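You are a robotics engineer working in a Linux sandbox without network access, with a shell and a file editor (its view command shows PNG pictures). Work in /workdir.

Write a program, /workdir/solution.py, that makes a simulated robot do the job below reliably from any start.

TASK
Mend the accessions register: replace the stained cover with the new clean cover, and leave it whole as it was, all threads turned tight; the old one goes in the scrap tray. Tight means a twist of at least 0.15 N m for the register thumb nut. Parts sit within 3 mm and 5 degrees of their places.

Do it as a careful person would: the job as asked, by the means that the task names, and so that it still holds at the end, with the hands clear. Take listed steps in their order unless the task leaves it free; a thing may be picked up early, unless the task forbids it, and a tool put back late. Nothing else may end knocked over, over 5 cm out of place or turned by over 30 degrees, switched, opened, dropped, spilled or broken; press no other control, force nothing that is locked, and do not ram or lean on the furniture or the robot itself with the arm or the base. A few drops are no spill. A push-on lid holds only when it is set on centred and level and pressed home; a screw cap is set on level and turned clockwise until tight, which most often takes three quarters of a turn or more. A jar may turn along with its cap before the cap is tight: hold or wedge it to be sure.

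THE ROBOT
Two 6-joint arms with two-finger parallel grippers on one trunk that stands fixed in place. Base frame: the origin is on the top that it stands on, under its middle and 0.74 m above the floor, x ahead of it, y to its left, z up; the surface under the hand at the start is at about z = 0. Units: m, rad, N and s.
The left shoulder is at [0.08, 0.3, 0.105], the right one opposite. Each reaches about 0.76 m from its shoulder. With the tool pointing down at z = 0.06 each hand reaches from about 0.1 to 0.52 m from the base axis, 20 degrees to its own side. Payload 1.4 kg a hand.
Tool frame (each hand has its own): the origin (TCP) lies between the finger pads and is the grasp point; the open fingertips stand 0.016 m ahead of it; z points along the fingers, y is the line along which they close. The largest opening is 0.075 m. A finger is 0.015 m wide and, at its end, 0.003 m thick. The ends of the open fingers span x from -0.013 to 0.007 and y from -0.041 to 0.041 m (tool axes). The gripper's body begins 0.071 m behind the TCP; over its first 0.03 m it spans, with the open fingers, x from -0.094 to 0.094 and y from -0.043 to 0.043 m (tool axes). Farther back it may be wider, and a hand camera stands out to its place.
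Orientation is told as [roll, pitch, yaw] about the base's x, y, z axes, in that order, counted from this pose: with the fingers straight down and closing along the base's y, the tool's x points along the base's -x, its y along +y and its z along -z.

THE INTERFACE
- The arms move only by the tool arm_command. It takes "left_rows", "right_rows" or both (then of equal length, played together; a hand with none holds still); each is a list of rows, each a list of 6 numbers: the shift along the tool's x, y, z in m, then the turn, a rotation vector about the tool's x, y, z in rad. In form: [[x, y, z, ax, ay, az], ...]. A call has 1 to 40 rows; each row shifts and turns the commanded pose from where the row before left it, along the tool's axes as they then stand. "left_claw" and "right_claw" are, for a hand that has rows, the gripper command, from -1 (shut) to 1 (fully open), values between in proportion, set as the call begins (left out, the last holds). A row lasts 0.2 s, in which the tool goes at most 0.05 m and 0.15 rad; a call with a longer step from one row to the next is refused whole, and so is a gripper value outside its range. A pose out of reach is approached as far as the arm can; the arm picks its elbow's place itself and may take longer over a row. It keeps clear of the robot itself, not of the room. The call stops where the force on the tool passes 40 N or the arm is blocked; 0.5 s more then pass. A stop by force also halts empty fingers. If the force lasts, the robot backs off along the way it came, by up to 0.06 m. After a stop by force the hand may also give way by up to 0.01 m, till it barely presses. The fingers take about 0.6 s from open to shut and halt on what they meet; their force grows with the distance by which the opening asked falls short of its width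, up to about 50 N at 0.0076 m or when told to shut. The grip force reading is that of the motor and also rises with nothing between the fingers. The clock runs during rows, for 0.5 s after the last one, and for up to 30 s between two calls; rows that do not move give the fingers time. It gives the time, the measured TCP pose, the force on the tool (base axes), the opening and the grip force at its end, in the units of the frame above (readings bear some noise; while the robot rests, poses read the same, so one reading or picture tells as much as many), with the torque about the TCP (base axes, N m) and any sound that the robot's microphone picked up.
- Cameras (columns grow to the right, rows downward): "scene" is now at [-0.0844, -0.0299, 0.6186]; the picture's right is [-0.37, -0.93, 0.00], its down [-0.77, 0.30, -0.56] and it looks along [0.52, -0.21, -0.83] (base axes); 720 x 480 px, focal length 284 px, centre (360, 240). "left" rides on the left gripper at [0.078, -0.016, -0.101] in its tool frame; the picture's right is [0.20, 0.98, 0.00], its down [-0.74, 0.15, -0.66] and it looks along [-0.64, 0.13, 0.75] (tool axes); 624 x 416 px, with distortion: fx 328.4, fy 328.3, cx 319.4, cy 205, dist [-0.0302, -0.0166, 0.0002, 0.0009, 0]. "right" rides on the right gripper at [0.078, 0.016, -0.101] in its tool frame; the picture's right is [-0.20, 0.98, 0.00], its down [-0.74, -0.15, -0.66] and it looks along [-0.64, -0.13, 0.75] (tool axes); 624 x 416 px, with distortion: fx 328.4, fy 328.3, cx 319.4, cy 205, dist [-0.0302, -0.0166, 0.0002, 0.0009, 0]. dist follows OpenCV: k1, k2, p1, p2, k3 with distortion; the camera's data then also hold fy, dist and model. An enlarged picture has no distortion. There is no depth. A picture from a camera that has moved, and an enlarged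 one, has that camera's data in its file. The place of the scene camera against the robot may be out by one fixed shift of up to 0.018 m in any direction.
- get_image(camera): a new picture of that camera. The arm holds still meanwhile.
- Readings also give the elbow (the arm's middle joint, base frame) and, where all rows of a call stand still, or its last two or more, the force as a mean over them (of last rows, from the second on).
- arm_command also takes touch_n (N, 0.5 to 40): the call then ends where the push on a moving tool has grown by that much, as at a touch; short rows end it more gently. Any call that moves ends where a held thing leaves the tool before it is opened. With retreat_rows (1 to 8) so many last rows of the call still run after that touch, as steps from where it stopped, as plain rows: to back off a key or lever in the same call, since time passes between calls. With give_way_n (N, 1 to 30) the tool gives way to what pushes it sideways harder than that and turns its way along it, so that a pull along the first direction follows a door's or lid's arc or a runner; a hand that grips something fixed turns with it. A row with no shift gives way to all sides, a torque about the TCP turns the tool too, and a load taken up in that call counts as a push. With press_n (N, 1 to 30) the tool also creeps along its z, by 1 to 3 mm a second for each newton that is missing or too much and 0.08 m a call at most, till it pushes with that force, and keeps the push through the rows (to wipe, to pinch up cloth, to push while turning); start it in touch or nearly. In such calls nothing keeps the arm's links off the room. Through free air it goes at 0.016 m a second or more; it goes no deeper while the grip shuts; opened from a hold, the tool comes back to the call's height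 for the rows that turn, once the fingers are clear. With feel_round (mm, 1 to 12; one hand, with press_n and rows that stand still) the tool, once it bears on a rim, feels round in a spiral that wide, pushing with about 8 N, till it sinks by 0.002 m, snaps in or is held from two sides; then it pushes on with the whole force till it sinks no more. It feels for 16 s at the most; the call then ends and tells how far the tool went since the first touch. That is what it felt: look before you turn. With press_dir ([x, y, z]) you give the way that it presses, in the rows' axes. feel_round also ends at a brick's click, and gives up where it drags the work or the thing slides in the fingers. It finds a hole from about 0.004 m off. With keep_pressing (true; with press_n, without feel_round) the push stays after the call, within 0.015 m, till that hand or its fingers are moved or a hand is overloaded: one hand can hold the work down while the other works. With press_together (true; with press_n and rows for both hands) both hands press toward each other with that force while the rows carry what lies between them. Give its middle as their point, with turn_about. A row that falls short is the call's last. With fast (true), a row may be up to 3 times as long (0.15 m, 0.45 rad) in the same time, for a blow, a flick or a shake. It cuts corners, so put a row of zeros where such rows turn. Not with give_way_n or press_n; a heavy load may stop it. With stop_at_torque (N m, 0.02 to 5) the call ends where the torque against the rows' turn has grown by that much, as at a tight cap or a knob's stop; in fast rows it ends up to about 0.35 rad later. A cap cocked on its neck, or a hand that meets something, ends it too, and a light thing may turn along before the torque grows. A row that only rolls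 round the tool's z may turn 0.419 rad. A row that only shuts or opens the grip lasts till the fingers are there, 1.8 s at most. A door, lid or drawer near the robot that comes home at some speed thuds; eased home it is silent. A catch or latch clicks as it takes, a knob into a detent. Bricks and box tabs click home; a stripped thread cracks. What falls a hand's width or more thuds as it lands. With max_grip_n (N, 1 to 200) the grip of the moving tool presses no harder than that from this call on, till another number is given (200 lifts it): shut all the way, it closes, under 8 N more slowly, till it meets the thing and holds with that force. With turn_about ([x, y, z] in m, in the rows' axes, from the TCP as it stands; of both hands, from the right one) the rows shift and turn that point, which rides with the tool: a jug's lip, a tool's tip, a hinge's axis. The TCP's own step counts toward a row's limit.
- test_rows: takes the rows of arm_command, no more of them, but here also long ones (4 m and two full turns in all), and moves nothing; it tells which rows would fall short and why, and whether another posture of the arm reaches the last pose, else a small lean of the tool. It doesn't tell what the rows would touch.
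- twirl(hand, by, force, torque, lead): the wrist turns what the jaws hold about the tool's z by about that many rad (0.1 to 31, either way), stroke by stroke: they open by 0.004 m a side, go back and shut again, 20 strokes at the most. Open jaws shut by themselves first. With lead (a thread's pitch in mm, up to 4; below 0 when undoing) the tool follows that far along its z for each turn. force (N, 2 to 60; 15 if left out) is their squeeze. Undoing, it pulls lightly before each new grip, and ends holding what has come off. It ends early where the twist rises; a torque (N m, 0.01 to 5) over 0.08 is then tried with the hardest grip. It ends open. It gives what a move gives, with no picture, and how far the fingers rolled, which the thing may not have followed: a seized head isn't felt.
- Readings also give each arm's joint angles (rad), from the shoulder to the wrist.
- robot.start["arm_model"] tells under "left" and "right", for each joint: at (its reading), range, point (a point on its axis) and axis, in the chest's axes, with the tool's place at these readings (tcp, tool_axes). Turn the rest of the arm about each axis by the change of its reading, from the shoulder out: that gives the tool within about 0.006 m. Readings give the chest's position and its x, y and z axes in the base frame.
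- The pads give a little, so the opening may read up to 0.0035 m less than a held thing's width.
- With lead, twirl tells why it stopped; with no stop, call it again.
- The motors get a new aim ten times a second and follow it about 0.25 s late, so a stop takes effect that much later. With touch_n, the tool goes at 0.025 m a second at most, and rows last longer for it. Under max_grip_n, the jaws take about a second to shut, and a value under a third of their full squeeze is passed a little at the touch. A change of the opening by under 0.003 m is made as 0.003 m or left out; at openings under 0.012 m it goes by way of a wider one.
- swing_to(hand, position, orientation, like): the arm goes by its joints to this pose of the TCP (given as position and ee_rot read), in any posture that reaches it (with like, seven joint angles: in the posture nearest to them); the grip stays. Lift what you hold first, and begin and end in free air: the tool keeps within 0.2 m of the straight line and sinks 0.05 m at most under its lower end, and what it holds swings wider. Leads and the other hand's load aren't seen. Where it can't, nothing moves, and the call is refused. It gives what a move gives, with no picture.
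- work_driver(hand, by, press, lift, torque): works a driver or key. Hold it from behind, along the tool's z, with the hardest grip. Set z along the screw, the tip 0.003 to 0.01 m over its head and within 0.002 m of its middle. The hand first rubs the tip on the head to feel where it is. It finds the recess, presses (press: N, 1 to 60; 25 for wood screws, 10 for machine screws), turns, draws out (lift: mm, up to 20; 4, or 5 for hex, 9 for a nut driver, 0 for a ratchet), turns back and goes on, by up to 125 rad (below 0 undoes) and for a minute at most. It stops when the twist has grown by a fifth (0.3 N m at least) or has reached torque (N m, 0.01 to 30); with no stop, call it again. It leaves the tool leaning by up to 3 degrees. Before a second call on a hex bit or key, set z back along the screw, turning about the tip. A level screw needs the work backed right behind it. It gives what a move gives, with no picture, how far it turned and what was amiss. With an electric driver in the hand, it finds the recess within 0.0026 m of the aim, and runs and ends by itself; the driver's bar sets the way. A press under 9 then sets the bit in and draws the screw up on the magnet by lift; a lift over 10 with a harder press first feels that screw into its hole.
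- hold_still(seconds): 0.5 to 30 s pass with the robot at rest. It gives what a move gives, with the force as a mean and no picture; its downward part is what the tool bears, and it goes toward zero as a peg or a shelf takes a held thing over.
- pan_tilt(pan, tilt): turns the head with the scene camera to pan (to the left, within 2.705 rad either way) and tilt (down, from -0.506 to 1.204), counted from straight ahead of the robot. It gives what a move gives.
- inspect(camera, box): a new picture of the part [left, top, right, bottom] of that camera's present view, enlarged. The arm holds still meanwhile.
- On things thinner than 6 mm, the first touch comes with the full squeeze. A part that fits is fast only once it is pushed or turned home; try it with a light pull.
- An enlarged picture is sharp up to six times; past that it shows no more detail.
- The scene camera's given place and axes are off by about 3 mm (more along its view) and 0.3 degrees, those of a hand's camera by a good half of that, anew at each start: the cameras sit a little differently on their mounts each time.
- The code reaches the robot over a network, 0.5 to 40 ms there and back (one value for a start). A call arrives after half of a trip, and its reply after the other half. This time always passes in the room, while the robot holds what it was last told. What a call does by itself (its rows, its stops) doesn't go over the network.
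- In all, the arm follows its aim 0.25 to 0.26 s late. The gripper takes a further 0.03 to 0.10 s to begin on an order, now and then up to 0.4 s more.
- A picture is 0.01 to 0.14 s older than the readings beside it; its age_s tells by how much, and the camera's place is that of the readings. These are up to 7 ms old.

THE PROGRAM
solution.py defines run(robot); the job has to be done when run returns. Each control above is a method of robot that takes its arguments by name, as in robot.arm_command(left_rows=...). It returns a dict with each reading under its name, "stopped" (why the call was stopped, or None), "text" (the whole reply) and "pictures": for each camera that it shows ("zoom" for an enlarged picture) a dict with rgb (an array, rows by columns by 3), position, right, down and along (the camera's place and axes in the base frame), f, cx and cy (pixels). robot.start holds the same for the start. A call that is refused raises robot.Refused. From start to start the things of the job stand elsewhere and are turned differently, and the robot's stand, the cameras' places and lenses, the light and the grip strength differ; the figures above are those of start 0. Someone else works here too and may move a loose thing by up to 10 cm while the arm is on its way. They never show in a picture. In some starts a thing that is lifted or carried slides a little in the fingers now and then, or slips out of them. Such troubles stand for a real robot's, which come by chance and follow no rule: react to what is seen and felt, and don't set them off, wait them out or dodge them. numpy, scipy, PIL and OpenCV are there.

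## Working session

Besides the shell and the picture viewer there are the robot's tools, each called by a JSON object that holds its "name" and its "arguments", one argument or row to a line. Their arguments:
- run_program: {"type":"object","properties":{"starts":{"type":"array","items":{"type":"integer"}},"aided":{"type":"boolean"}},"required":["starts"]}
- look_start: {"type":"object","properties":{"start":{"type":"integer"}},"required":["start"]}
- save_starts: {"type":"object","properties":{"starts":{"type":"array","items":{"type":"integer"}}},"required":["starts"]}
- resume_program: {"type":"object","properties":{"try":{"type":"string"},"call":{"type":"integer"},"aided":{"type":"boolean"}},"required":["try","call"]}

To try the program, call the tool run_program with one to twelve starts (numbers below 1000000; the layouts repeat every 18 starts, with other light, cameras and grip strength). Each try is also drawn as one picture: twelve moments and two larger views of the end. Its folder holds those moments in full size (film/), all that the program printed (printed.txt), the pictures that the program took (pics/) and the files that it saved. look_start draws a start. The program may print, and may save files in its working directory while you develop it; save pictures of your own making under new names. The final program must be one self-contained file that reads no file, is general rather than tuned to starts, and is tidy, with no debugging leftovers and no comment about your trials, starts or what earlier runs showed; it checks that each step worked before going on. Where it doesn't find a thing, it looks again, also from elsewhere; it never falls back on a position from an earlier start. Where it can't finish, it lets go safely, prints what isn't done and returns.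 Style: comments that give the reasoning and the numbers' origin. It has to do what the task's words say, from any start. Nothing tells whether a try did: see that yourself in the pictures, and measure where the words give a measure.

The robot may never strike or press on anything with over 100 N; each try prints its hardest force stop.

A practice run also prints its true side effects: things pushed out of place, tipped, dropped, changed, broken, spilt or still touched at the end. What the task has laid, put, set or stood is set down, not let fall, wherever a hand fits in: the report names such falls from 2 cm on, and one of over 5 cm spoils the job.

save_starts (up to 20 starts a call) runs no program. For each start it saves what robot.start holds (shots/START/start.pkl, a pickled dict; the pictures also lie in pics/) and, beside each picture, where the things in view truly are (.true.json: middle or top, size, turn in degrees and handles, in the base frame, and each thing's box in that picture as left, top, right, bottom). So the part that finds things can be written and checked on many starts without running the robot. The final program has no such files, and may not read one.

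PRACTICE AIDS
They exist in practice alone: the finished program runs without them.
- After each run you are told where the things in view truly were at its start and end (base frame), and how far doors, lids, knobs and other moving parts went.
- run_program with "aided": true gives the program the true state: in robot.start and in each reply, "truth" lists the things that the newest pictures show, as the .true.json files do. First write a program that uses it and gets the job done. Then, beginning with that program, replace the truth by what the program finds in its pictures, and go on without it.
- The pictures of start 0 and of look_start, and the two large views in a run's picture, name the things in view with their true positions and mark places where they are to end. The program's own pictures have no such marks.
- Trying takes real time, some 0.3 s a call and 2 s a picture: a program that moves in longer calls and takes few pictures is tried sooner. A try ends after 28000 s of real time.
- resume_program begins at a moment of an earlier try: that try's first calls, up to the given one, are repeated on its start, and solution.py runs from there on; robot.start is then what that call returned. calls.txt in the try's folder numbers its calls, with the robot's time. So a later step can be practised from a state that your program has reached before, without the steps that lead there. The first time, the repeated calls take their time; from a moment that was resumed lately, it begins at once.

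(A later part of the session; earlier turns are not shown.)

```bash
cd /workdir; cat src/p5*.py
```

```text
# ------------------------------------------------------------------- looking round and moving

# Folded up within 0.24 m of its base. Any tighter, the wrist is so near the first axis that the arm drifts round it.
REST = np.array([0, -0.4, 1.55, 1.45, np.pi / 2, 0])
POLE = np.array([(0, 0, 0.02), (-0.02, 0, 0.1), (-0.04, 0, 0.18)])          # the head's, as balls
POLE_RADIUS = 0.075      # the robot stops by itself when a hand comes this near to them
LIKENESS = 0.44          # a thing that is half hidden scores 0.5; nothing else in view scores over 0.42
ARM_GAP = 0.014          # the robot stops by itself when the arms' balls come this near
SPACE = 0.03             # kept round a moving arm, which strays by up to 0.015 m from its path


class Bench:
    """The robot at its table: what is known of the things, and how to get about among them."""

    def __init__(self, robot):
        self.robot = robot
        self.arms = [Arm(robot, side) for side in ('left', 'right')]
        self.arms[0].other, self.arms[1].other = self.arms[::-1]
        self.room = Room()
        self.register = Thing('register', untouched_edges, COVER_SIZE)
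        self.old = Thing('stained cover', cover_edges, COVER_SIZE)
        self.new = Thing('clean cover', cover_edges, COVER_SIZE)
        self.tray = Thing('scrap tray', None, TRAY_HALF)
        self.nuts = [Thing('thumb nut', nut_edges, (NUT_RADIUS, NUT_RADIUS)) for _ in POSTS]
        self.top = self.old                   # the cover that is on the posts, if any
        self.turns_out = [0.0, 0.0]           # how far each nut is from its seat; None when it is off
        self.head = View(robot.start['pictures']['scene'])
        self.eye_error = None                 # how much higher the scene camera is than it says

    # ---- the scene camera

    def scene(self, around=None, span=0.36):
        """A picture from the head, or an enlarged one of that span about a point."""
        if around is None:
            view = self.head = View(self.robot.get_image(camera='scene')['pictures']['scene'])
        else:
            point = place(inv(self.head.pose), around)
            box = self.head.box(point, int(span * self.head.focal[0] / point[2]))
            view = View(self.robot.inspect(camera='scene', box=box)['pictures']['zoom'])
        view.pose[2, 3] += self.eye_error or 0
        for arm in self.arms:
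            centres, radii = arm.body()
            view.hide_balls(centres[0], radii + 0.006)
            if arm.load:
                view.hide(place(inv(view.pose) @ arm.load_pose, arm.load.corners(0.005)))
        return view

    def fit_in_scene(self, edges, guess, tilt_doubt):
        """Fit an enlarged picture near a guess. Its distance is less sure than its direction, the more so if tilted."""
        sight = guess[:3, 3] - self.head.pose[:3, 3]
        sight *= (0.012 + 0.1 * tilt_doubt) / norm(sight)
        doubt = np.diag(np.array([0.008, 0.008, 0.008, tilt_doubt, tilt_doubt, 0.06]) ** 2)
        doubt[:3, :3] += np.outer(sight, sight)
        return fit_in_base(self.scene(guess[:3, 3]), edges, guess, doubt, tries=THOROUGH // 2)

    def spot_register(self):
        overhead = Overhead(self.head, PAGES_TOP + 0.004)
        guess, score = overhead.find_cover(self.top is self.old) if self.top else overhead.find_pages()
        if not self.top and np.cos(heading(guess) - heading(self.register.pose)) < 0:
            guess = guess @ level(0 * UP, np.pi)          # the bare pages look alike from both ends
        fit = score > LIKENESS and self.fit_in_scene(self.register.edges, raised(guess, PAGES_TOP), 0.005)
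        if not (fit and fit.convincing):
            return not self.top and self.spot_cover_on_pages()
        if self.eye_error is None:
            # The register's size in the picture tells its distance, and so the camera's true height.
            self.eye_error = PAGES_TOP - fit.pose[2, 3]
            self.head.pose[2, 3] += self.eye_error
        self.register.lies(level((*fit.pose[:2, 3], PAGES_TOP), heading(fit.pose)), 0.005)
        return True

    def spot_cover_on_pages(self):
        """A loose cover may hide the register. If it lies flat and square on it, it is on the posts."""
        for cover in (self.new, self.old):
            if self.spot_cover(cover) and cover.pose[2, 3] > 0.008 and self.register.distance(cover.pose[:3, 3]) < 0.06:
                if (abs(gap(self.register.pose, cover.pose)) < [0.008, 0.008, 0.004, 0.03, 0.03, 0.05]).all():
                    self.bind(cover)
                return True
        return False

    def cover_guesses(self, stained):
        """Poses with their score and the doubt of their tilt: flat on the table or the pages, or as after a slip."""
        for height in (0, PAGES_TOP):
            guess, score = Overhead(self.head, height + 0.005).find_cover(stained)
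            yield raised(guess, height), score, 0.03
        if self.room.table.any():
            yield *Overhead(self.head, PAGES_TOP).find_fallen_cover(stained, self.room.tall), 0.15

    def spot_cover(self, cover):
        """Up to 0.55 of the outline can match at a false height, so only a far better fit ends the search early."""
        fits = []
        for guess, score, tilt_doubt in self.cover_guesses(cover is self.old):
            fit = score > LIKENESS and self.fit_in_scene(cover_edges, guess, tilt_doubt)
            if fit and fit.convincing:
                fits.append(fit)
                if fit.share > 0.7:
                    break
        if fits:
            found = max(fits, key=lambda fit: fit.merit).pose
            if found[2, 3] < 0.003 and tilt_of(found) < 0.04:
                cover.lies(level((*found[:2, 3], 0), heading(found)), 0.005)
            else:
                cover.lies(found, 0.005, tilt=0.03)
        return bool(fits)

    def spot_tray(self):
        """In full view it scores over 0.8, and other things up to 0.52. A poor view can only show that it has moved."""
        found, score = Overhead(self.head, TRAY_RIM * 0.6).find_tray()
        moved = self.tray.pose is not None and 0.015 < norm(found[:2, 3] - self.tray.pose[:2, 3]) < 0.13
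        if score > (0.4 if moved else 0.65):
            self.tray.lies(found, 0.004)
        return score > 0.65

    def nut_place(self, post):
        return self.nuts[post].pose[:3, 3] if self.turns_out[post] is None else place(self.register.pose, POSTS[post])

    def spot_nut(self, nut, view):
        """Check on a nut. If it is gone from its place, take the nearest one that isn't the other."""
        post = self.nuts.index(nut)
        feet = np.array([self.nut_place(post), self.nut_place(1 - post)])
        own, other = view.along_sight(feet + NUT_MIDDLE * UP, NUT_MIDDLE)
        overhead = Overhead(view, NUT_MIDDLE)
        if not overhead.seen[cells(own)]:
            return False
        found = np.insert(overhead.find_nuts(), 2, NUT_MIDDLE, axis=1)
        # The scene camera's place is out by up to 0.016 m.
        found = found[(norm(found - other, axis=1) > 0.016) & (self.room.tall[cells(found)] == 0)]
        distances = norm(found - own, axis=1)
        if not (distances < 0.3).any():
            return False
        if distances.min() > 0.016 or self.turns_out[post] is None and not nut.witness:
            self.turns_out[post] = None
            nut.lies(level(self.resting_place(view, found[distances.argmin()]), 0), 0.005)
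        return True

    def surfaces(self):
        """The tops of the things and of the table, highest first, each as a frame with half its length and width."""
        register = self.register.pose
        tops = [(raised(register @ pose(post * [1, 1, 0]), POST_TOP - POST_CONE - PAGES_TOP), 0.006, 0.006)
                for post in POSTS]
        for cover in (self.old, self.new):
            frame = register if cover is self.top else cover.pose
            tops += [(frame @ pose((BAR_X, 0, BAR_TOP)), BAR_HALF, HALF_WIDTH), (raised(frame, BOARD), *COVER_SIZE)]
        tops += [(register, *COVER_SIZE), (raised(self.tray.pose, TRAY_FLOOR), *TRAY_HALF), (pose(), 9, 9)]
        return sorted(tops, key=lambda top: -top[0][2, 3])

    def resting_place(self, view, sighted):
        """The foot of a nut whose middle shows at that point: on the highest surface in the line of sight."""
        for frame, *size in self.surfaces():
            foot = view.along_sight(sighted, frame[2, 3] + NUT_MIDDLE) - NUT_MIDDLE * UP
            if outside(place(inv(frame), foot), *size) < 0:
                return foot

    def spot(self, thing):
        if thing in self.nuts:
            return self.spot_nut(thing, self.head)
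        if thing is self.top:
            thing.lies(self.register.pose, 0.005)
            return True
        if thing is self.register:
            return self.spot_register()
        return self.spot_tray() if thing is self.tray else self.spot_cover(thing)

    def survey(self, things):
        """Find these things; for what is hidden, turn the head and the folded arms to either side. True if all show."""
        pan, tilt = self.robot.start['head pan, tilt']
        for side in (0, 1, -1):
            for arm in self.arms:
                self.rest(arm, 0.6 * side)
            self.robot.pan_tilt(pan=pan + 0.3 * side, tilt=tilt)
            self.scene()
            # Covers and nuts are sought in relation to the register, so they wait for it.
            if self.register in things and not self.spot(self.register):
                continue
            things = [thing for thing in things if thing is not self.register and not self.spot(thing)]
            if not things:
                return True
        # A cover that has slipped may hide a nut or the tray. They are sought again when they are needed.
        for thing in things:
            if thing not in self.nuts and (thing is not self.tray or thing.pose is None):
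                raise Trouble(f'the {thing.name} cannot be found')
        return False

    def bind(self, cover):
        """Note which cover is on the posts, or None."""
        self.top, self.register.edges = cover, register_edges if cover else page_edges

    # ---- routes

    def clearance(self, arm, angles, loads=None):
        """For each posture, how much room the arm has, and its load at those poses."""
        centres, radii = arm.body(angles)
        others, other_radii = arm.other.body()
        fixed, fixed_radii = np.vstack([others[0], POLE]), np.r_[other_radii + ARM_GAP, [POLE_RADIUS] * len(POLE)]

        def between(points, balls, ball_radii):
            distances = cdist(points.reshape(-1, 3), balls) - ball_radii
            return distances.min(1).reshape(points.shape[:2])

        room = (np.minimum(self.room.clearance(centres), between(centres, fixed, fixed_radii)) - radii).min(1)
        room = np.minimum(room, arm.own_room(angles) + 0.005)
        if loads is not None:
            own_base = arm.base + np.outer((0.03, 0.09), UP)
            rim = place_in_each(loads, arm.load.rim)
            free = np.minimum(between(rim, fixed, fixed_radii), between(rim, own_base, 0.055))
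            room = np.minimum(room, np.minimum(free, self.room.clearance(rim)).min(1))
        return room

    def cramped(self, arm, angles):
        """A cost for each posture with less room than is wanted; a prohibitive one where there is none."""
        room = self.clearance(arm, angles)
        return 25 * np.maximum(SPACE - room, 0) + 10 * (room < 0.005)

    @staticmethod
    def routes(arm, start, end):
        """Ways between two postures: the plain one first, then bent ones, or with the roll early or late."""
        travel = abs(end - start) / [0.09, 0.08, 0.09, 0.12, 0.12, 0.14]      # rad in a row
        share = eased(int(1.5 * travel.max()) + 4)[:, None]
        bump = np.sin(np.pi * share) ** 0.6
        middle = (start + end) / 2
        tool = arm.tool_at(middle)[0]
        outward = spin(bearing(tool[:3, 3] - arm.base) * UP)[:, 0]
        for out, up in ((0, 0), (0, 0.04), (-0.06, 0.02), (0.05, 0), (-0.12, 0.04)):
            via, reached = arm.solve_leaning([pose(out * outward + up * UP) @ tool], 0.6)
            if out == up == 0:
                via, reached = middle, True
            for timing in (share, 1 - (1 - share) ** 2, share ** 2) if reached else ():
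                path = start + share * (end - start) + bump * (via - middle)
                path[:, WRIST_ROLL] = (start + timing * (end - start))[:, WRIST_ROLL]
                yield path

    @staticmethod
    def roomiest(options):
        """Of pairs of a path and the room along it, the first that is nowhere tighter than it must be."""
        best, most = None, -np.inf
        for path, room in options:
            if room.min() > min(SPACE, room[0] - 0.004, room[-1] - 0.004):
                return path
            if room.min() > most:
                best, most = path, room.min()
        if most < -0.015:
            raise Trouble('the way is blocked')
        return best

    def swing(self, arm, end):
        """Take an empty hand to a posture, above the low things and clear of the tall ones."""
        def options():
            for path in self.routes(arm, arm.angles, end):
                above = arm.tool_at(path)[:, 2, 3] - FINGERTIP - POST_TOP
                yield path, np.minimum(self.clearance(arm, path), above)

        if not arm.follow(self.roomiest(options())):
            raise Trouble(f'the {arm.side} arm was stopped on its way')

    def travel(self, arm, goal):
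        angles, reached = arm.solve_leaning([goal], 0.7)
        if not reached[0]:
            raise Trouble(f'the {arm.side} hand cannot reach')
        self.swing(arm, angles[0])

    def rise(self, arm):
        """Straight up, till the fingertips are well over the nuts."""
        missing = POST_TOP + FINGERTIP + 0.025 - arm.tool[2, 3]
        if missing < 0.005:
            return
        try:
            arm.line(raised(arm.tool, missing), step=0.015, lean=0.5)
        except Trouble:
            # At full reach or at a joint's stop there is no straight way, but the shoulder can always lift.
            turn = (np.arange(6) == SHOULDER) * missing / norm((arm.tool[:3, 3] - arm.base)[:2])
            arm.follow(arm.angles - eased(6)[:, None] * turn)

    def rest(self, arm, turn=0.0):
        goal = REST + [turn * np.sign(arm.chain.axes[0, 2]), 0, 0, 0, 0, 0]
        if abs(arm.angles - goal).max() > 0.1:
            self.rise(arm)
            self.swing(arm, goal)

    # ---- taking hold

    def view_of(self, arm, thing, frame):
        """A picture from the hand. A nut is small, so it takes an enlarged one."""
        view = arm.picture(frame[:3, 3] + NUT_HEIGHT * UP if thing in self.nuts else None)
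        if arm.load and arm.load is not thing:
            view.hide(place(arm.held, arm.load.corners(0.001)))
        return view

    def look(self, arm, thing, tries=1):
        """Measure a thing; if it isn't just where it was, seek it 0.01 m or so round about."""
        view = self.view_of(arm, thing, thing.pose)
        if not arm.measure(thing, view, tries):
            thing.lies(thing.pose, 0.007, tilt=thing.doubt[3])
            if not arm.measure(thing, view, THOROUGH):
                raise Trouble(f'the {thing.name} is not where it was')

    def approach(self, arm, thing, grip, opening):
        """Bring the open hand to a grip that is given in the thing's frame, measuring on the way."""
        self.rise(arm)
        arm.jaws(opening)
        self.travel(arm, raised(thing.pose @ grip, max(0.05, 0.085 - (thing.pose @ grip)[2, 3])))
        self.look(arm, thing, tries=THOROUGH)
        arm.line(raised(thing.pose @ grip, 0.018), lean=0.4)
        self.look(arm, thing, tries=3)
        arm.settle(thing.pose @ grip)
        if norm(gap(arm.tool, thing.pose @ grip)[:3]) > 0.008:
            raise Trouble(f'the {arm.side} hand cannot get down to the {thing.name}')

    def take(self, arm, thing, width, force):
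        """Shut the jaws on a thing, and note how it sits in them while its height is still known."""
        arm.jaws(0, force)
        # The pads give by up to 0.0035 m.
        if not width - 0.0045 < arm.width < width + 0.003:
            raise Trouble(f'the jaws missed the {thing.name}')
        thing.lies(thing.pose, 0.002, tilt=0 if thing in self.nuts else 0.01)
        self.look(arm, thing, tries=8)
        arm.load, arm.held = thing, inv(arm.camera()) @ thing.pose

    def check_load(self, arm):
        """Make sure that the load is still there, and measure it anew: it may have slid."""
        thing, down = arm.load, arm.camera()[2, :3]
        view = self.view_of(arm, thing, arm.load_pose)
        doubts = [np.diag(np.repeat([0.003 if thing in self.nuts else 0.006, 0.05], 3) ** 2)]
        if thing in self.nuts:
            # A nut's size tells its distance only roughly, so it is first taken to have slid straight down.
            doubts.insert(0, block_diag(0.003 ** 2 * np.outer(down, down) + 0.0002 ** 2 * np.eye(3), 1e-5 * np.eye(3)))
        fits = [Fit(view, thing.edges, arm.held, doubt, tries=10) for doubt in doubts]
        fit = fits[0] if fits[0].convincing and 1.25 * fits[0].matched > fits[-1].matched else fits[-1]
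        if not fit.convincing or arm.width < 0.018:
            raise Trouble(f'the {thing.name} has slipped')
        arm.held = fit.pose

    def carrying_height(self, load, poses):
        """Only just clear of what is beneath, so that a load that slips comes to no harm.

        The arm sways by 5 mm, and a cover's free end by twice as much.
        """
        posts = (place(self.register.pose, POSTS)[:, :2] - poses[:, None, :2, 3]) @ poses[:, :2, :2]
        rims = place_in_each(poses, load.rim)
        beside = np.minimum(self.register.distance(rims), self.tray.distance(rims)).min(1)
        beneath = np.maximum(np.interp(outside(posts, *load.half_size).min(1), (0.035, 0.09), (POST_TOP, NUT_HEIGHT)),
                             np.interp(beside, (0.02, 0.06), (TRAY_RIM, NUT_HEIGHT)))
        return beneath + (0.014 if load in self.nuts else 0.023)

    def lift(self, arm):
        """Straight up to the carrying height; a load that has lain tilted is levelled on the way."""
        here = arm.load_pose
        goal = level((*here[:2, 3], self.carrying_height(arm.load, here[None])[0]), heading(here)) @ arm.grip
        arm.line(goal, step=0.005, lean=0.3)
        arm.settle(goal, within=0.008)

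    def carry(self, arm, goal):
        self.move_load(arm, goal)
        self.check_load(arm)

    def move_load(self, arm, goal):
        """Take the load, level and low, to above a pose."""
        lean = 0.3 if arm.load in self.nuts else 0.08

        def above(poses):
            heights = self.carrying_height(arm.load, poses)
            return np.array([level((*frame[:2, 3], z), heading(frame)) for frame, z in zip(poses, heights)])

        def options():
            for path in self.routes(arm, arm.angles, end[0]):
                poses = above(arm.tool_at(path) @ inv(arm.grip))
                path, reached = arm.solve_leaning(poses @ arm.grip, lean)
                if reached.mean() > 0.9 and reached[-1]:
                    yield path[reached], self.clearance(arm, path[reached], poses[reached])

        end, reached = arm.solve_leaning(above(goal[None]) @ arm.grip, lean)
        if not reached[0]:
            raise Trouble(f'the {arm.side} hand cannot reach')
        if not arm.follow(self.roomiest(options())):
            raise Trouble(f'the {arm.load.name} has slipped or was stopped on its way')

    def put_down(self, arm, goal, opening):
        """Lower the load to a pose, and 3 mm on so that it surely rests; let go only if it lies flat there."""
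        arm.line(raised(goal, 0.004) @ arm.grip, step=0.01, touching=True)
        arm.line(raised(goal, -0.003) @ arm.grip, step=0.004, touching=True)
        self.check_load(arm)
        # At full reach the arm's errors alone seem to lift a cover's corner by up to 0.01 m.
        thing = arm.load
        rise = place(arm.load_pose, thing.rim)[:, 2].max() - goal[2, 3]
        if rise > (0.008 if thing in self.nuts else 0.014):
            raise Trouble(f'something is under the {thing.name}')
        self.let_go(arm, opening)
        thing.lies(level((*thing.pose[:2, 3], goal[2, 3]), heading(thing.pose)), 0.003)

    def let_go(self, arm, opening):
        """A hand that still pushed would drop onto the table as it opens."""
        thing, arm.load = arm.load, None
        thing.lies(arm.load_pose, 0.002, tilt=0.02)
        arm.relax()
        arm.jaws(opening)
        self.rise(arm)
```

```bash
cd /workdir; sed -n 1,400p src/p6*.py
```

```text
# ------------------------------------------------------------------------------------- the job

ATTEMPTS = 8             # at each step
OPENING = 0.052          # about a nut or the bar: 12 mm of play to either side
TIGHT = 0.38             # N m as read: up to 0.12 of it is the wrist's friction; the pads slip near 0.55
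SEAT_STIFFNESS = 0.26    # N m more for each rad that a nut is turned past its seat
PEEP = 0.05              # a cover held this far along the pages lets the camera see a post behind it
BETWEEN_HOLES = np.array([BAR_X, 0, 0])
# The tool about a nut: tips just over the knurl's foot, nut in the pads' middle.
NUT_GRIP = pointing_down((NUT_HUB + 0.001 + FINGERTIP) * UP, 0) @ pose((0.002, 0, 0))
MOST_LEAN = 0.68         # of the hand about a nut on the table: its body then clears the table by 9 mm
# The open hand's foremost points in the tool's frame: its fingertips, and the front of its body with the jaws' slides.
FINGERTIPS = box_corners((-0.013, -0.003, 0.007), (-OPENING / 2 - 0.003, OPENING / 2 + 0.003), (FINGERTIP,))
OPEN_HAND = np.vstack([FINGERTIPS, box_corners((-0.094, 0.094), np.linspace(-0.07, 0.07, 7), (-0.071,)),
                       *[(FINGER_OUTLINE + (0, OPENING / 2, 0)) * (1, side, 1) for side in (-1, 1)]])
# A post's cone catches a hole from 1.2 mm off, so tries 1.7 mm apart leave no gaps.
SEARCH = np.vstack([np.zeros((1, 3)), ring(0 * UP, 0.0017, 6)[[0, 3, 1, 4, 2, 5]], np.zeros((1, 3)),
                    ring(0 * UP, 0.0032, 12)])


def leaning_grip(lean):
    """The grip about a nut, turned about the line between the pads."""
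    return pose(NUT_MIDDLE * UP, spin((0, lean, 0))) @ pose(-NUT_MIDDLE * UP) @ NUT_GRIP


def bar_grips():
    """Ways to take a cover across its bar, tips 2 mm over the board, each with a cost.

    Tilting the hand along the bar, or taking it off its middle, lengthens the reach.
    """
    for yaw, tilt, along in itertools.product((np.pi / 2, -np.pi / 2), (0, 0.15, -0.15, 0.3, -0.3, 0.45, -0.45),
                                              (0, 0.018, -0.018, 0.032, -0.032)):
        if tilt * along * yaw >= 0:
            tips = pointing_down((BAR_X, along, BOARD + 0.002), yaw) @ pose(rotation=spin((0, tilt, 0)))
            yield tips @ pose((0.002, 0, -FINGERTIP)), abs(tilt) + 15 * abs(along)


class Job(Bench):

    def __init__(self, robot):
        super().__init__(robot)
        self.worker = self.holder = None      # the arm that turns the nuts, and the other one
        self.holding = False
        self.missed = []                      # tool poses at which taking a cover has failed

    def find_things(self):
        self.survey([self.register, self.old, self.new, self.tray])
        self.room.add(Overhead(self.head, 0), [self.register, self.new, self.tray])
        # The nuts go to the arm that is nearer to the bar, or that the bar faces.
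        bar = place(self.register.pose, POSTS.mean(0))
        self.worker = min(self.arms, key=lambda arm: norm(bar - arm.base) + self.register.pose[1, 0] * arm.base[1])
        self.holder = self.worker.other

    def posts_near_first(self):
        return np.argsort(norm(place(self.register.pose, POSTS) - self.worker.base, axis=1))

    # ---- holding the register

    def hold_pose(self):
        """Shut fingertips on the cover's free end, leaning just enough to leave the other hand its room."""
        arm, register = self.holder, self.register.pose
        sweep, radii = self.worker.body(np.vstack([self.arc(post, np.linspace(0, 1, 9)) for post in (0, 1)]))
        sweep, radii = sweep.reshape(-1, 3), np.tile(radii, len(sweep)) + ARM_GAP
        turns = np.arange(12) * np.pi / 6
        goals, costs = [], []
        for y, lean, toward, yaw in itertools.product((0, 0.055, -0.055), (0.2, 0.4, 0.6, 0.8), turns, turns):
            axes = spin(lean * spin(toward * UP)[0]) @ spin(yaw * UP) @ FINGERS_DOWN
            goals.append(pose((0.085, y, BOARD), axes) @ pose((0.002, 0, -FINGERTIP)))
            costs.append(0.03 * lean + 0.1 * abs(y))
        goals, costs = np.array(goals), np.array(costs)
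        angles, reached = arm.solve(register @ goals, margin=0.2)
        reached &= arm.solve(raised(register, 0.03) @ goals)[1]
        if not reached.any():
            raise Trouble('the second hand cannot reach the register')
        goals, costs, angles = goals[reached], costs[reached], angles[reached]
        centres, own = arm.body(angles)
        apart = (cdist(centres.reshape(-1, 3), sweep) - radii).min(1).reshape(len(goals), -1) - own
        above = centres[:, -10:-4, 2] - own[-10:-4] - POST_TOP + SPACE        # wrist, body and camera
        room = np.min([apart.min(1), above.min(1), self.clearance(arm, angles)], axis=0)
        return goals[np.argmax(np.minimum(room, SPACE) - costs - 0.002 * abs(angles[:, WRIST_ROLL]))]

    def hold(self):
        """Press the register down. It is so light that the turning hand would drag it."""
        arm, register = self.holder, self.register
        if self.holding and arm.pressing:
            return
        self.release()
        self.rest(self.worker)
        grip = self.hold_pose()
        arm.jaws(FULL_OPENING)
        spot = place(register.pose, (0.06, 0, 0.09))
        self.travel(arm, pointing_down(spot, bearing(spot - arm.base)))
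        register.lies(register.pose, 0.005)
        self.look(arm, register, tries=THOROUGH)
        arm.jaws(0, 20)
        self.travel(arm, raised(register.pose @ grip, 0.04))
        arm.settle(raised(register.pose @ grip, 0.012), within=0.003)
        self.holding = True
        arm.line(raised(register.pose @ grip, -0.005), step=0.005, touching=True)
        self.press()

    def press(self):
        """Wind each joint's spring by the torque that a push of 12 N needs."""
        arm = self.holder
        wind = arm.chain.jacobian(arm.angles, place(arm.read_pose, FINGERTIP * UP)).T @ (-12 * UP) / STIFFNESS
        goal = arm.angles + wind + np.clip(wind, -FRICTION, FRICTION)
        arm.send(arm.aim + eased(4)[:, None] * (goal - arm.aim))

    def release(self):
        if self.holding:
            self.holding = False
            self.holder.relax()
            self.rise(self.holder)

    # ---- turning nuts

    def nut_foot(self, post):
        """The middle of a nut's underside on its post.

        A seated nut is reckoned 2 mm too high: tips within 2.5 mm of the bar can catch on it.
        """
        turns = THREAD_TURNS if self.turns_out[post] is None else self.turns_out[post]
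        return place(self.register.pose, POSTS[post] + PITCH * np.clip(turns, 2, THREAD_TURNS) * UP)

    def arc_poses(self, post, shares):
        """Grips about a nut, from the wrist's clockwise end (share 0) to its other end (share 1)."""
        arm, foot = self.worker, self.nut_foot(post)
        grip = arm.grip if arm.load else NUT_GRIP
        yaws = bearing(foot - arm.base) + np.linspace(-2.2, 2.2, 111)
        angles, reached = arm.solve_leaning([level(foot, yaw) @ grip for yaw in yaws], 0.3)
        yaws = yaws[reached & (abs(angles[:, WRIST_ROLL]) < arm.chain.high[WRIST_ROLL] - 0.07)]
        if len(yaws) < 60 or np.diff(yaws).max() > 0.05:
            raise Trouble('a thumb nut is out of reach')
        return np.array([level(foot, yaw) @ grip for yaw in yaws[0] + np.asarray(shares) * np.ptp(yaws)])

    def arc(self, post, shares, lift=0.0):
        poses = self.arc_poses(post, shares)
        poses[:, 2, 3] += lift
        angles, reached = self.worker.solve_leaning(poses, 0.4)
        return angles[reached]

    def share_now(self, post):
        ends = tool_yaw(self.arc_poses(post, (0, 0.5, 1)))
        return 0.5 + wrap(tool_yaw(self.worker.tool) - ends[1]) / ((ends[2] - ends[0]) % (2 * np.pi))

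    def viewing_grip(self, post):
        """The grip, in the register's frame, at which the hand is upright and its camera faces the cover."""
        shares = np.linspace(0.2, 0.8, 13)
        poses = self.arc_poses(post, shares)
        upright = self.worker.solve(raised(poses, 0.012), margin=0.08)[1]
        grips = inv(self.register.pose) @ poses
        facing = grips[:, :2, 0] @ POSTS[post, :2] / norm(POSTS[post, :2])
        return grips[np.argmax(3 * upright + facing - 2 * abs(shares - 0.5))]

    def reach_nut(self, post):
        self.hold()
        self.register.lies(self.register.pose, 0.003)
        self.approach(self.worker, self.register, self.viewing_grip(post), OPENING)

    def swing_round(self, post, share, lift, **options):
        """Take the hand along its arc to that share; a second time if the first is cut short."""
        for _ in range(2):
            start = self.share_now(post)
            steps = eased(int((14 if options.get('fast') else 36) * abs(share - start)) + 2)
            if self.worker.follow(self.arc(post, start + steps * (share - start), lift(steps)), **options):
                return
            if not self.holder.pressing:      # a stop slackens both arms
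                self.press()
        if abs(self.share_now(post) - share) > 0.05:
            raise Trouble('the hand was stopped as it turned')

    def wind_back(self, post, share):
        """Open the jaws and swing them round the nut, 5 mm higher on the way so as not to catch the bar."""
        arm, goal = self.worker, self.arc_poses(post, [share])[0]
        self.swing_round(post, share, lambda steps: np.minimum(0.02 * np.sin(np.pi * steps), 0.005),
                         opening=OPENING, wait=1, fast=True)
        # A free swing ends within 6 mm of its goal.
        if norm(gap(arm.tool, goal)[:3]) > 0.012:
            raise Trouble('a finger has caught on the register')
        # The register creeps a little with each stroke. Not every view shows enough of it.
        arm.measure(self.register, arm.picture())
        arm.settle(self.arc_poses(post, [share])[0], within=0.003)

    def grip_nut(self, force):
        """The pads give a little. Jaws that are too low read the bar's width, which is 3.6 mm more."""
        self.worker.jaws(0, force)
        if not -0.004 < self.worker.width - 2 * NUT_RADIUS < 0.0018:
            raise Trouble('the jaws missed a thumb nut')

    def stroke(self, post, share, fast=False):
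        """Turn the gripped nut till the wrist is at that share of its arc."""
        arm = self.worker
        before = tool_yaw(arm.tool) - bearing(self.nut_foot(post) - arm.base)
        self.swing_round(post, share, lambda steps: 0, touching=True, fast=fast)
        after = tool_yaw(arm.tool) - bearing(self.nut_foot(post) - arm.base)
        self.turns_out[post] += (wrap(after) - wrap(before)) / (2 * np.pi)

    def comes_off(self):
        """Pull the gripped nut up by 12 mm. The register may come along, so the camera tells if it stays behind."""
        arm, register = self.worker, self.register
        start, lying = arm.tool, register.pose
        arm.line(raised(start, 0.012), step=0.004, lean=0.3, touching=True)
        if arm.width < 0.018:
            raise Trouble('a thumb nut has slipped')
        register.lies(lying, 0.002, tilt=0.04)
        seen = arm.measure(register, self.view_of(arm, register, lying), tries=10)
        risen = (inv(register.pose) @ arm.tool - inv(lying) @ start)[2, 3]
        register.lies(lying, 0.002)
        # Unseen, the arm's own yielding must tell: the register's weight holds it back by 5 mm or more.
        if risen > (0.004 if seen else 0.008):
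            return True
        arm.line(start, step=0.004, lean=0.3, touching=True)
        return False

    def unscrew(self, post):
        """Ends with the free nut in the jaws."""
        arm = self.worker
        while self.turns_out[post] < 3 * THREAD_TURNS:
            self.wind_back(post, 0)
            self.grip_nut(30)
            self.register.edges = register_edges
            self.stroke(post, 1, fast=True)
            if self.turns_out[post] > THREAD_TURNS and self.comes_off():
                self.turns_out[post] = None
                arm.load, arm.held = self.nuts[post], inv(NUT_GRIP @ arm.mount)
                self.lift(arm)
                # Turned back here, where that is known to clear the other arm.
                height = arm.load_pose[2, 3] - self.nut_foot(post)[2]
                self.swing_round(post, 0.5, lambda steps: height)
                self.check_load(arm)
                return
        raise Trouble('a thumb nut does not come off')

    @property
    def twist(self):
        """How hard the nut resists a clockwise turn."""
        return self.worker.reading('moment')[2]

    def tighten(self, post):
        """Turn the gripped nut on in small steps till it is tight, with a new grip where the arc ends."""
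        step = 0.08
        self.grip_nut(50)
        while self.turns_out[post] > -THREAD_TURNS:
            # The whole arc is about 4 rad.
            if self.share_now(post) < step / 4:
                self.wind_back(post, 1)
                self.grip_nut(50)
                step = 0.08
            self.stroke(post, self.share_now(post) - step / 4)
            if self.twist > TIGHT:
                return
            step = np.clip((TIGHT - self.twist) / SEAT_STIFFNESS, 0.1, 0.8)
        raise Trouble('a thumb nut does not get tight')

    def screw_down(self, post):
        """Run a nut down in quick strokes till it resists or the next one could reach its seat; then tighten it."""
        while self.turns_out[post] > 0.8 and self.twist < 0.2:
            self.wind_back(post, 1)
            self.grip_nut(30)
            self.stroke(post, 0, fast=True)
        self.tighten(post)
        if self.turns_out[post] > THREAD_TURNS / 2:
            self.unscrew(post)
            raise Trouble('a thumb nut was tight before it was down')
        self.turns_out[post] = 0.0

    def leave_nut(self):
        self.worker.jaws(OPENING)
        self.rise(self.worker)

    # ---- moving nuts

    def loose_nuts(self):
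        return [nut for nut, turns in zip(self.nuts, self.turns_out) if turns is None and nut is not self.worker.load]

    def crowding(self, nut, tools):
        """How short of 12 mm of room the open hand is at these poses; each low thing that it touches counts 1."""
        points = place_in_each(tools, OPEN_HAND)
        other = self.nut_place(1 - self.nuts.index(nut))
        rooms = [np.maximum(abs(self.tray.distance(points)) - 0.003, points[..., 2] - TRAY_RIM)]
        for frame, *size in self.surfaces() + [(pose(other + NUT_HEIGHT * UP), *nut.half_size)]:
            local = place(inv(frame), points)
            rooms.append(np.maximum(outside(local, *size), local[..., 2]))
        return (np.maximum(1 - np.min(rooms, axis=2) / 0.012, 0) ** 2).sum(0)

    def parking_place(self, lean=0.0):
        """The nearest bit of table with room for the hand at that lean, by preference one that is seen to be bare."""
        arm, overhead = self.worker, Overhead(self.scene(), 0)
        taken = binary_opening(overhead.seen & ~overhead.wood) | ~self.room.table
        free = np.min([thing.distance(GRID) for thing in (self.register, self.new, self.tray, *self.loose_nuts())]
                      + [CELL * distance_transform_edt(~taken) + 0.01], axis=0)
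        radius = norm(GRID - arm.base[:2], axis=2)
        # The wrist can lean far outward and to the sides, but not inward.
        turns = np.linspace(-1.6, 1.6, 5) if abs(lean) > 0.15 else [0]
        spots = GRID[(free > 0.045) & (radius > 0.19) & (radius < 0.4) & (norm(GRID, axis=2) > 0.17)][::5 * len(turns)]
        if not len(spots):
            raise Trouble('there is no room to put a nut down')
        frames = np.array([level((*spot, 0), bearing(spot - arm.base[:2]) + turn) for spot in spots for turn in turns])
        spots, tools = frames[:, :3, 3], frames @ leaning_grip(lean)
        angles, reached = arm.solve(tools)
        reached &= arm.solve(raised(frames, 0.03) @ NUT_GRIP)[1]
        unseen = distance_transform_edt(overhead.seen)[cells(spots)] * CELL < 0.02
        room = np.minimum(self.clearance(arm, angles), 1.5 * SPACE)
        costs = norm(spots - arm.tool[:3, 3], axis=1) + 0.1 * unseen - 10 * room + self.crowding(arm.load, tools)
        return frames[np.argmin(costs + 10 * (room < 0.005) + 100 * ~reached)]

    def park_nut(self):
        arm, nut, goal = self.worker, self.worker.load, self.parking_place()
        self.carry(arm, goal)
        self.put_down(arm, goal, OPENING)
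        self.look(arm, nut, tries=THOROUGH)

    def nut_grip(self, nut, leans):
        """A tool pose across a nut's knurl, tips on what it lies on: as near its axis as the leans and room allow."""
        arm, foot = self.worker, place(nut.pose, NUT_MIDDLE * UP) - NUT_MIDDLE * UP
        turns, leans = np.reshape(np.meshgrid(np.linspace(-2, 2, 41), leans), (2, -1))
        tools = np.array([level(foot, bearing(foot - arm.base) + turn) @ leaning_grip(lean)
                          for turn, lean in zip(turns, leans)])
        floor = place(nut.pose, nut.corners(0))[:, 2].min()
        if self.top and floor > PAGES_TOP and abs(place(inv(self.register.pose), foot)[0] - BAR_X) < BAR_HALF:
            floor = PAGES_TOP + BAR_TOP + 0.006       # any lower, fingers that straddle the bar would shut on it
        tools[:, 2, 3] += floor - place_in_each(tools, FINGERTIPS)[..., 2].min(1)
        angles, reached = arm.solve_leaning(tools, 0.3)
        if not reached.any():
            raise Trouble('a thumb nut is out of reach')
        tools = arm.tool_at(angles)
        _, across, along = (nut.pose[:3, 2] @ tools[:, :3, :3]).T
        costs = np.arccos(np.clip(-along, -1, 1)) + 3 * abs(across) + 0.1 * abs(turns) + self.cramped(arm, angles)
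        return tools[np.argmin(costs + self.crowding(nut, raised(tools, 0.003)) + 100 * ~reached)]

    def pick_nut(self, nut):
        arm, grip = self.worker, self.nut_grip(nut, leans=[0])
        nut.lies(level(nut.pose[:3, 3], tool_yaw(grip)), 0.003)
        self.approach(arm, nut, NUT_GRIP, OPENING)
        self.take(arm, nut, 2 * NUT_RADIUS, 50)
        self.lift(arm)

    def postures_over(self, point, height):
        """The hand over a point at eleven yaws, each with a cost: most where the register hides the point."""
        arm, turns = self.worker, np.linspace(-2, 2, 11)
        tools = [pointing_down((*point[:2], height), bearing(point - arm.base) + turn) for turn in turns]
        angles, reached = arm.solve_leaning(tools, 0.7)
        eyes = (arm.tool_at(angles) @ arm.mount)[:, :3, 3]
        at_bar_height = point + (eyes - point) * (PAGES_TOP + BAR_TOP - point[2]) / (eyes[:, 2:] - point[2])
        hidden = np.clip(1 - self.register.distance(at_bar_height) / NUT_RADIUS, 0, 2)
        return angles, np.where(reached, 0.1 * turns ** 2 + hidden + self.cramped(arm, angles), np.inf)

    def view_from(self, posture, around=None):
        """A picture from the open hand, placed in the base frame."""
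        self.worker.jaws(FULL_OPENING)
        self.swing(self.worker, posture)
        view = self.worker.picture(around)
        view.pose = self.worker.camera()
        return view

    def find_nut(self, nut):
        """The head cannot see behind the register or the tray's rim; then the hand looks from several sides."""
        if self.survey([nut]):
            return
        angles, costs = self.postures_over(nut.pose[:3, 3], 0.14)
        for side in (0, 10, 3, 7):
            if costs[side] < 10 and self.spot_nut(nut, self.view_from(angles[side])):
                return
        raise Trouble('a thumb nut cannot be found')

    def examine(self, nut):
        """Look at a nut from two sides, a quarter turn apart, to see how it lies."""
        middle = place(nut.pose, NUT_MIDDLE * UP)
        angles, costs = self.postures_over(middle, 0.085)
        costs = costs[:-4] + costs[4:]
        for first in [first for first in np.argsort(costs)[:3] if costs[first] < np.inf]:
            found = fit_fallen_nut([self.view_from(angles[side], middle) for side in (first, first + 4)], middle)
            if found is not None:
                nut.lies(found, 0.002, tilt=0.02)
                return
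        raise Trouble('a thumb nut cannot be made out')

    def turn_over(self, nut):
        """Take a nut with the hand leaning one way, and put it on the table with the hand leaning the other way."""
        arm, grip = self.worker, self.nut_grip(nut, leans=np.linspace(-MOST_LEAN, MOST_LEAN, 9))
        self.travel(arm, raised(grip, 0.07))
        arm.line(raised(grip, 0.025), opening=OPENING)
        arm.settle(raised(grip, 0.01))
        # Its height is known only to 4 mm, so the fingertips feel for what it lies on.
        arm.line(raised(grip, -0.004), step=0.004, touching=True)
        self.grip_nut(50)
        in_hand = inv(arm.tool) @ nut.pose
        sideways, _, upward = (NUT_GRIP @ in_hand)[:3, 2]
        lean = -np.clip(np.arctan2(sideways, upward), -MOST_LEAN, MOST_LEAN)
        # On its way it is treated as if it stood upright in the jaws.
        arm.load, arm.held = nut, inv(NUT_GRIP @ arm.mount)
        self.lift(arm)
        goal = self.parking_place(lean)
        self.move_load(arm, goal)
        tool = goal @ leaning_grip(lean)
        lowest = place(tool, np.vstack([FINGERTIPS, place(in_hand, nut.corners(0))]))[:, 2].min()
        arm.line(raised(tool, 0.012 - lowest))
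        arm.line(raised(tool, -0.003 - lowest), step=0.004, touching=True)
        self.let_go(arm, OPENING)
```

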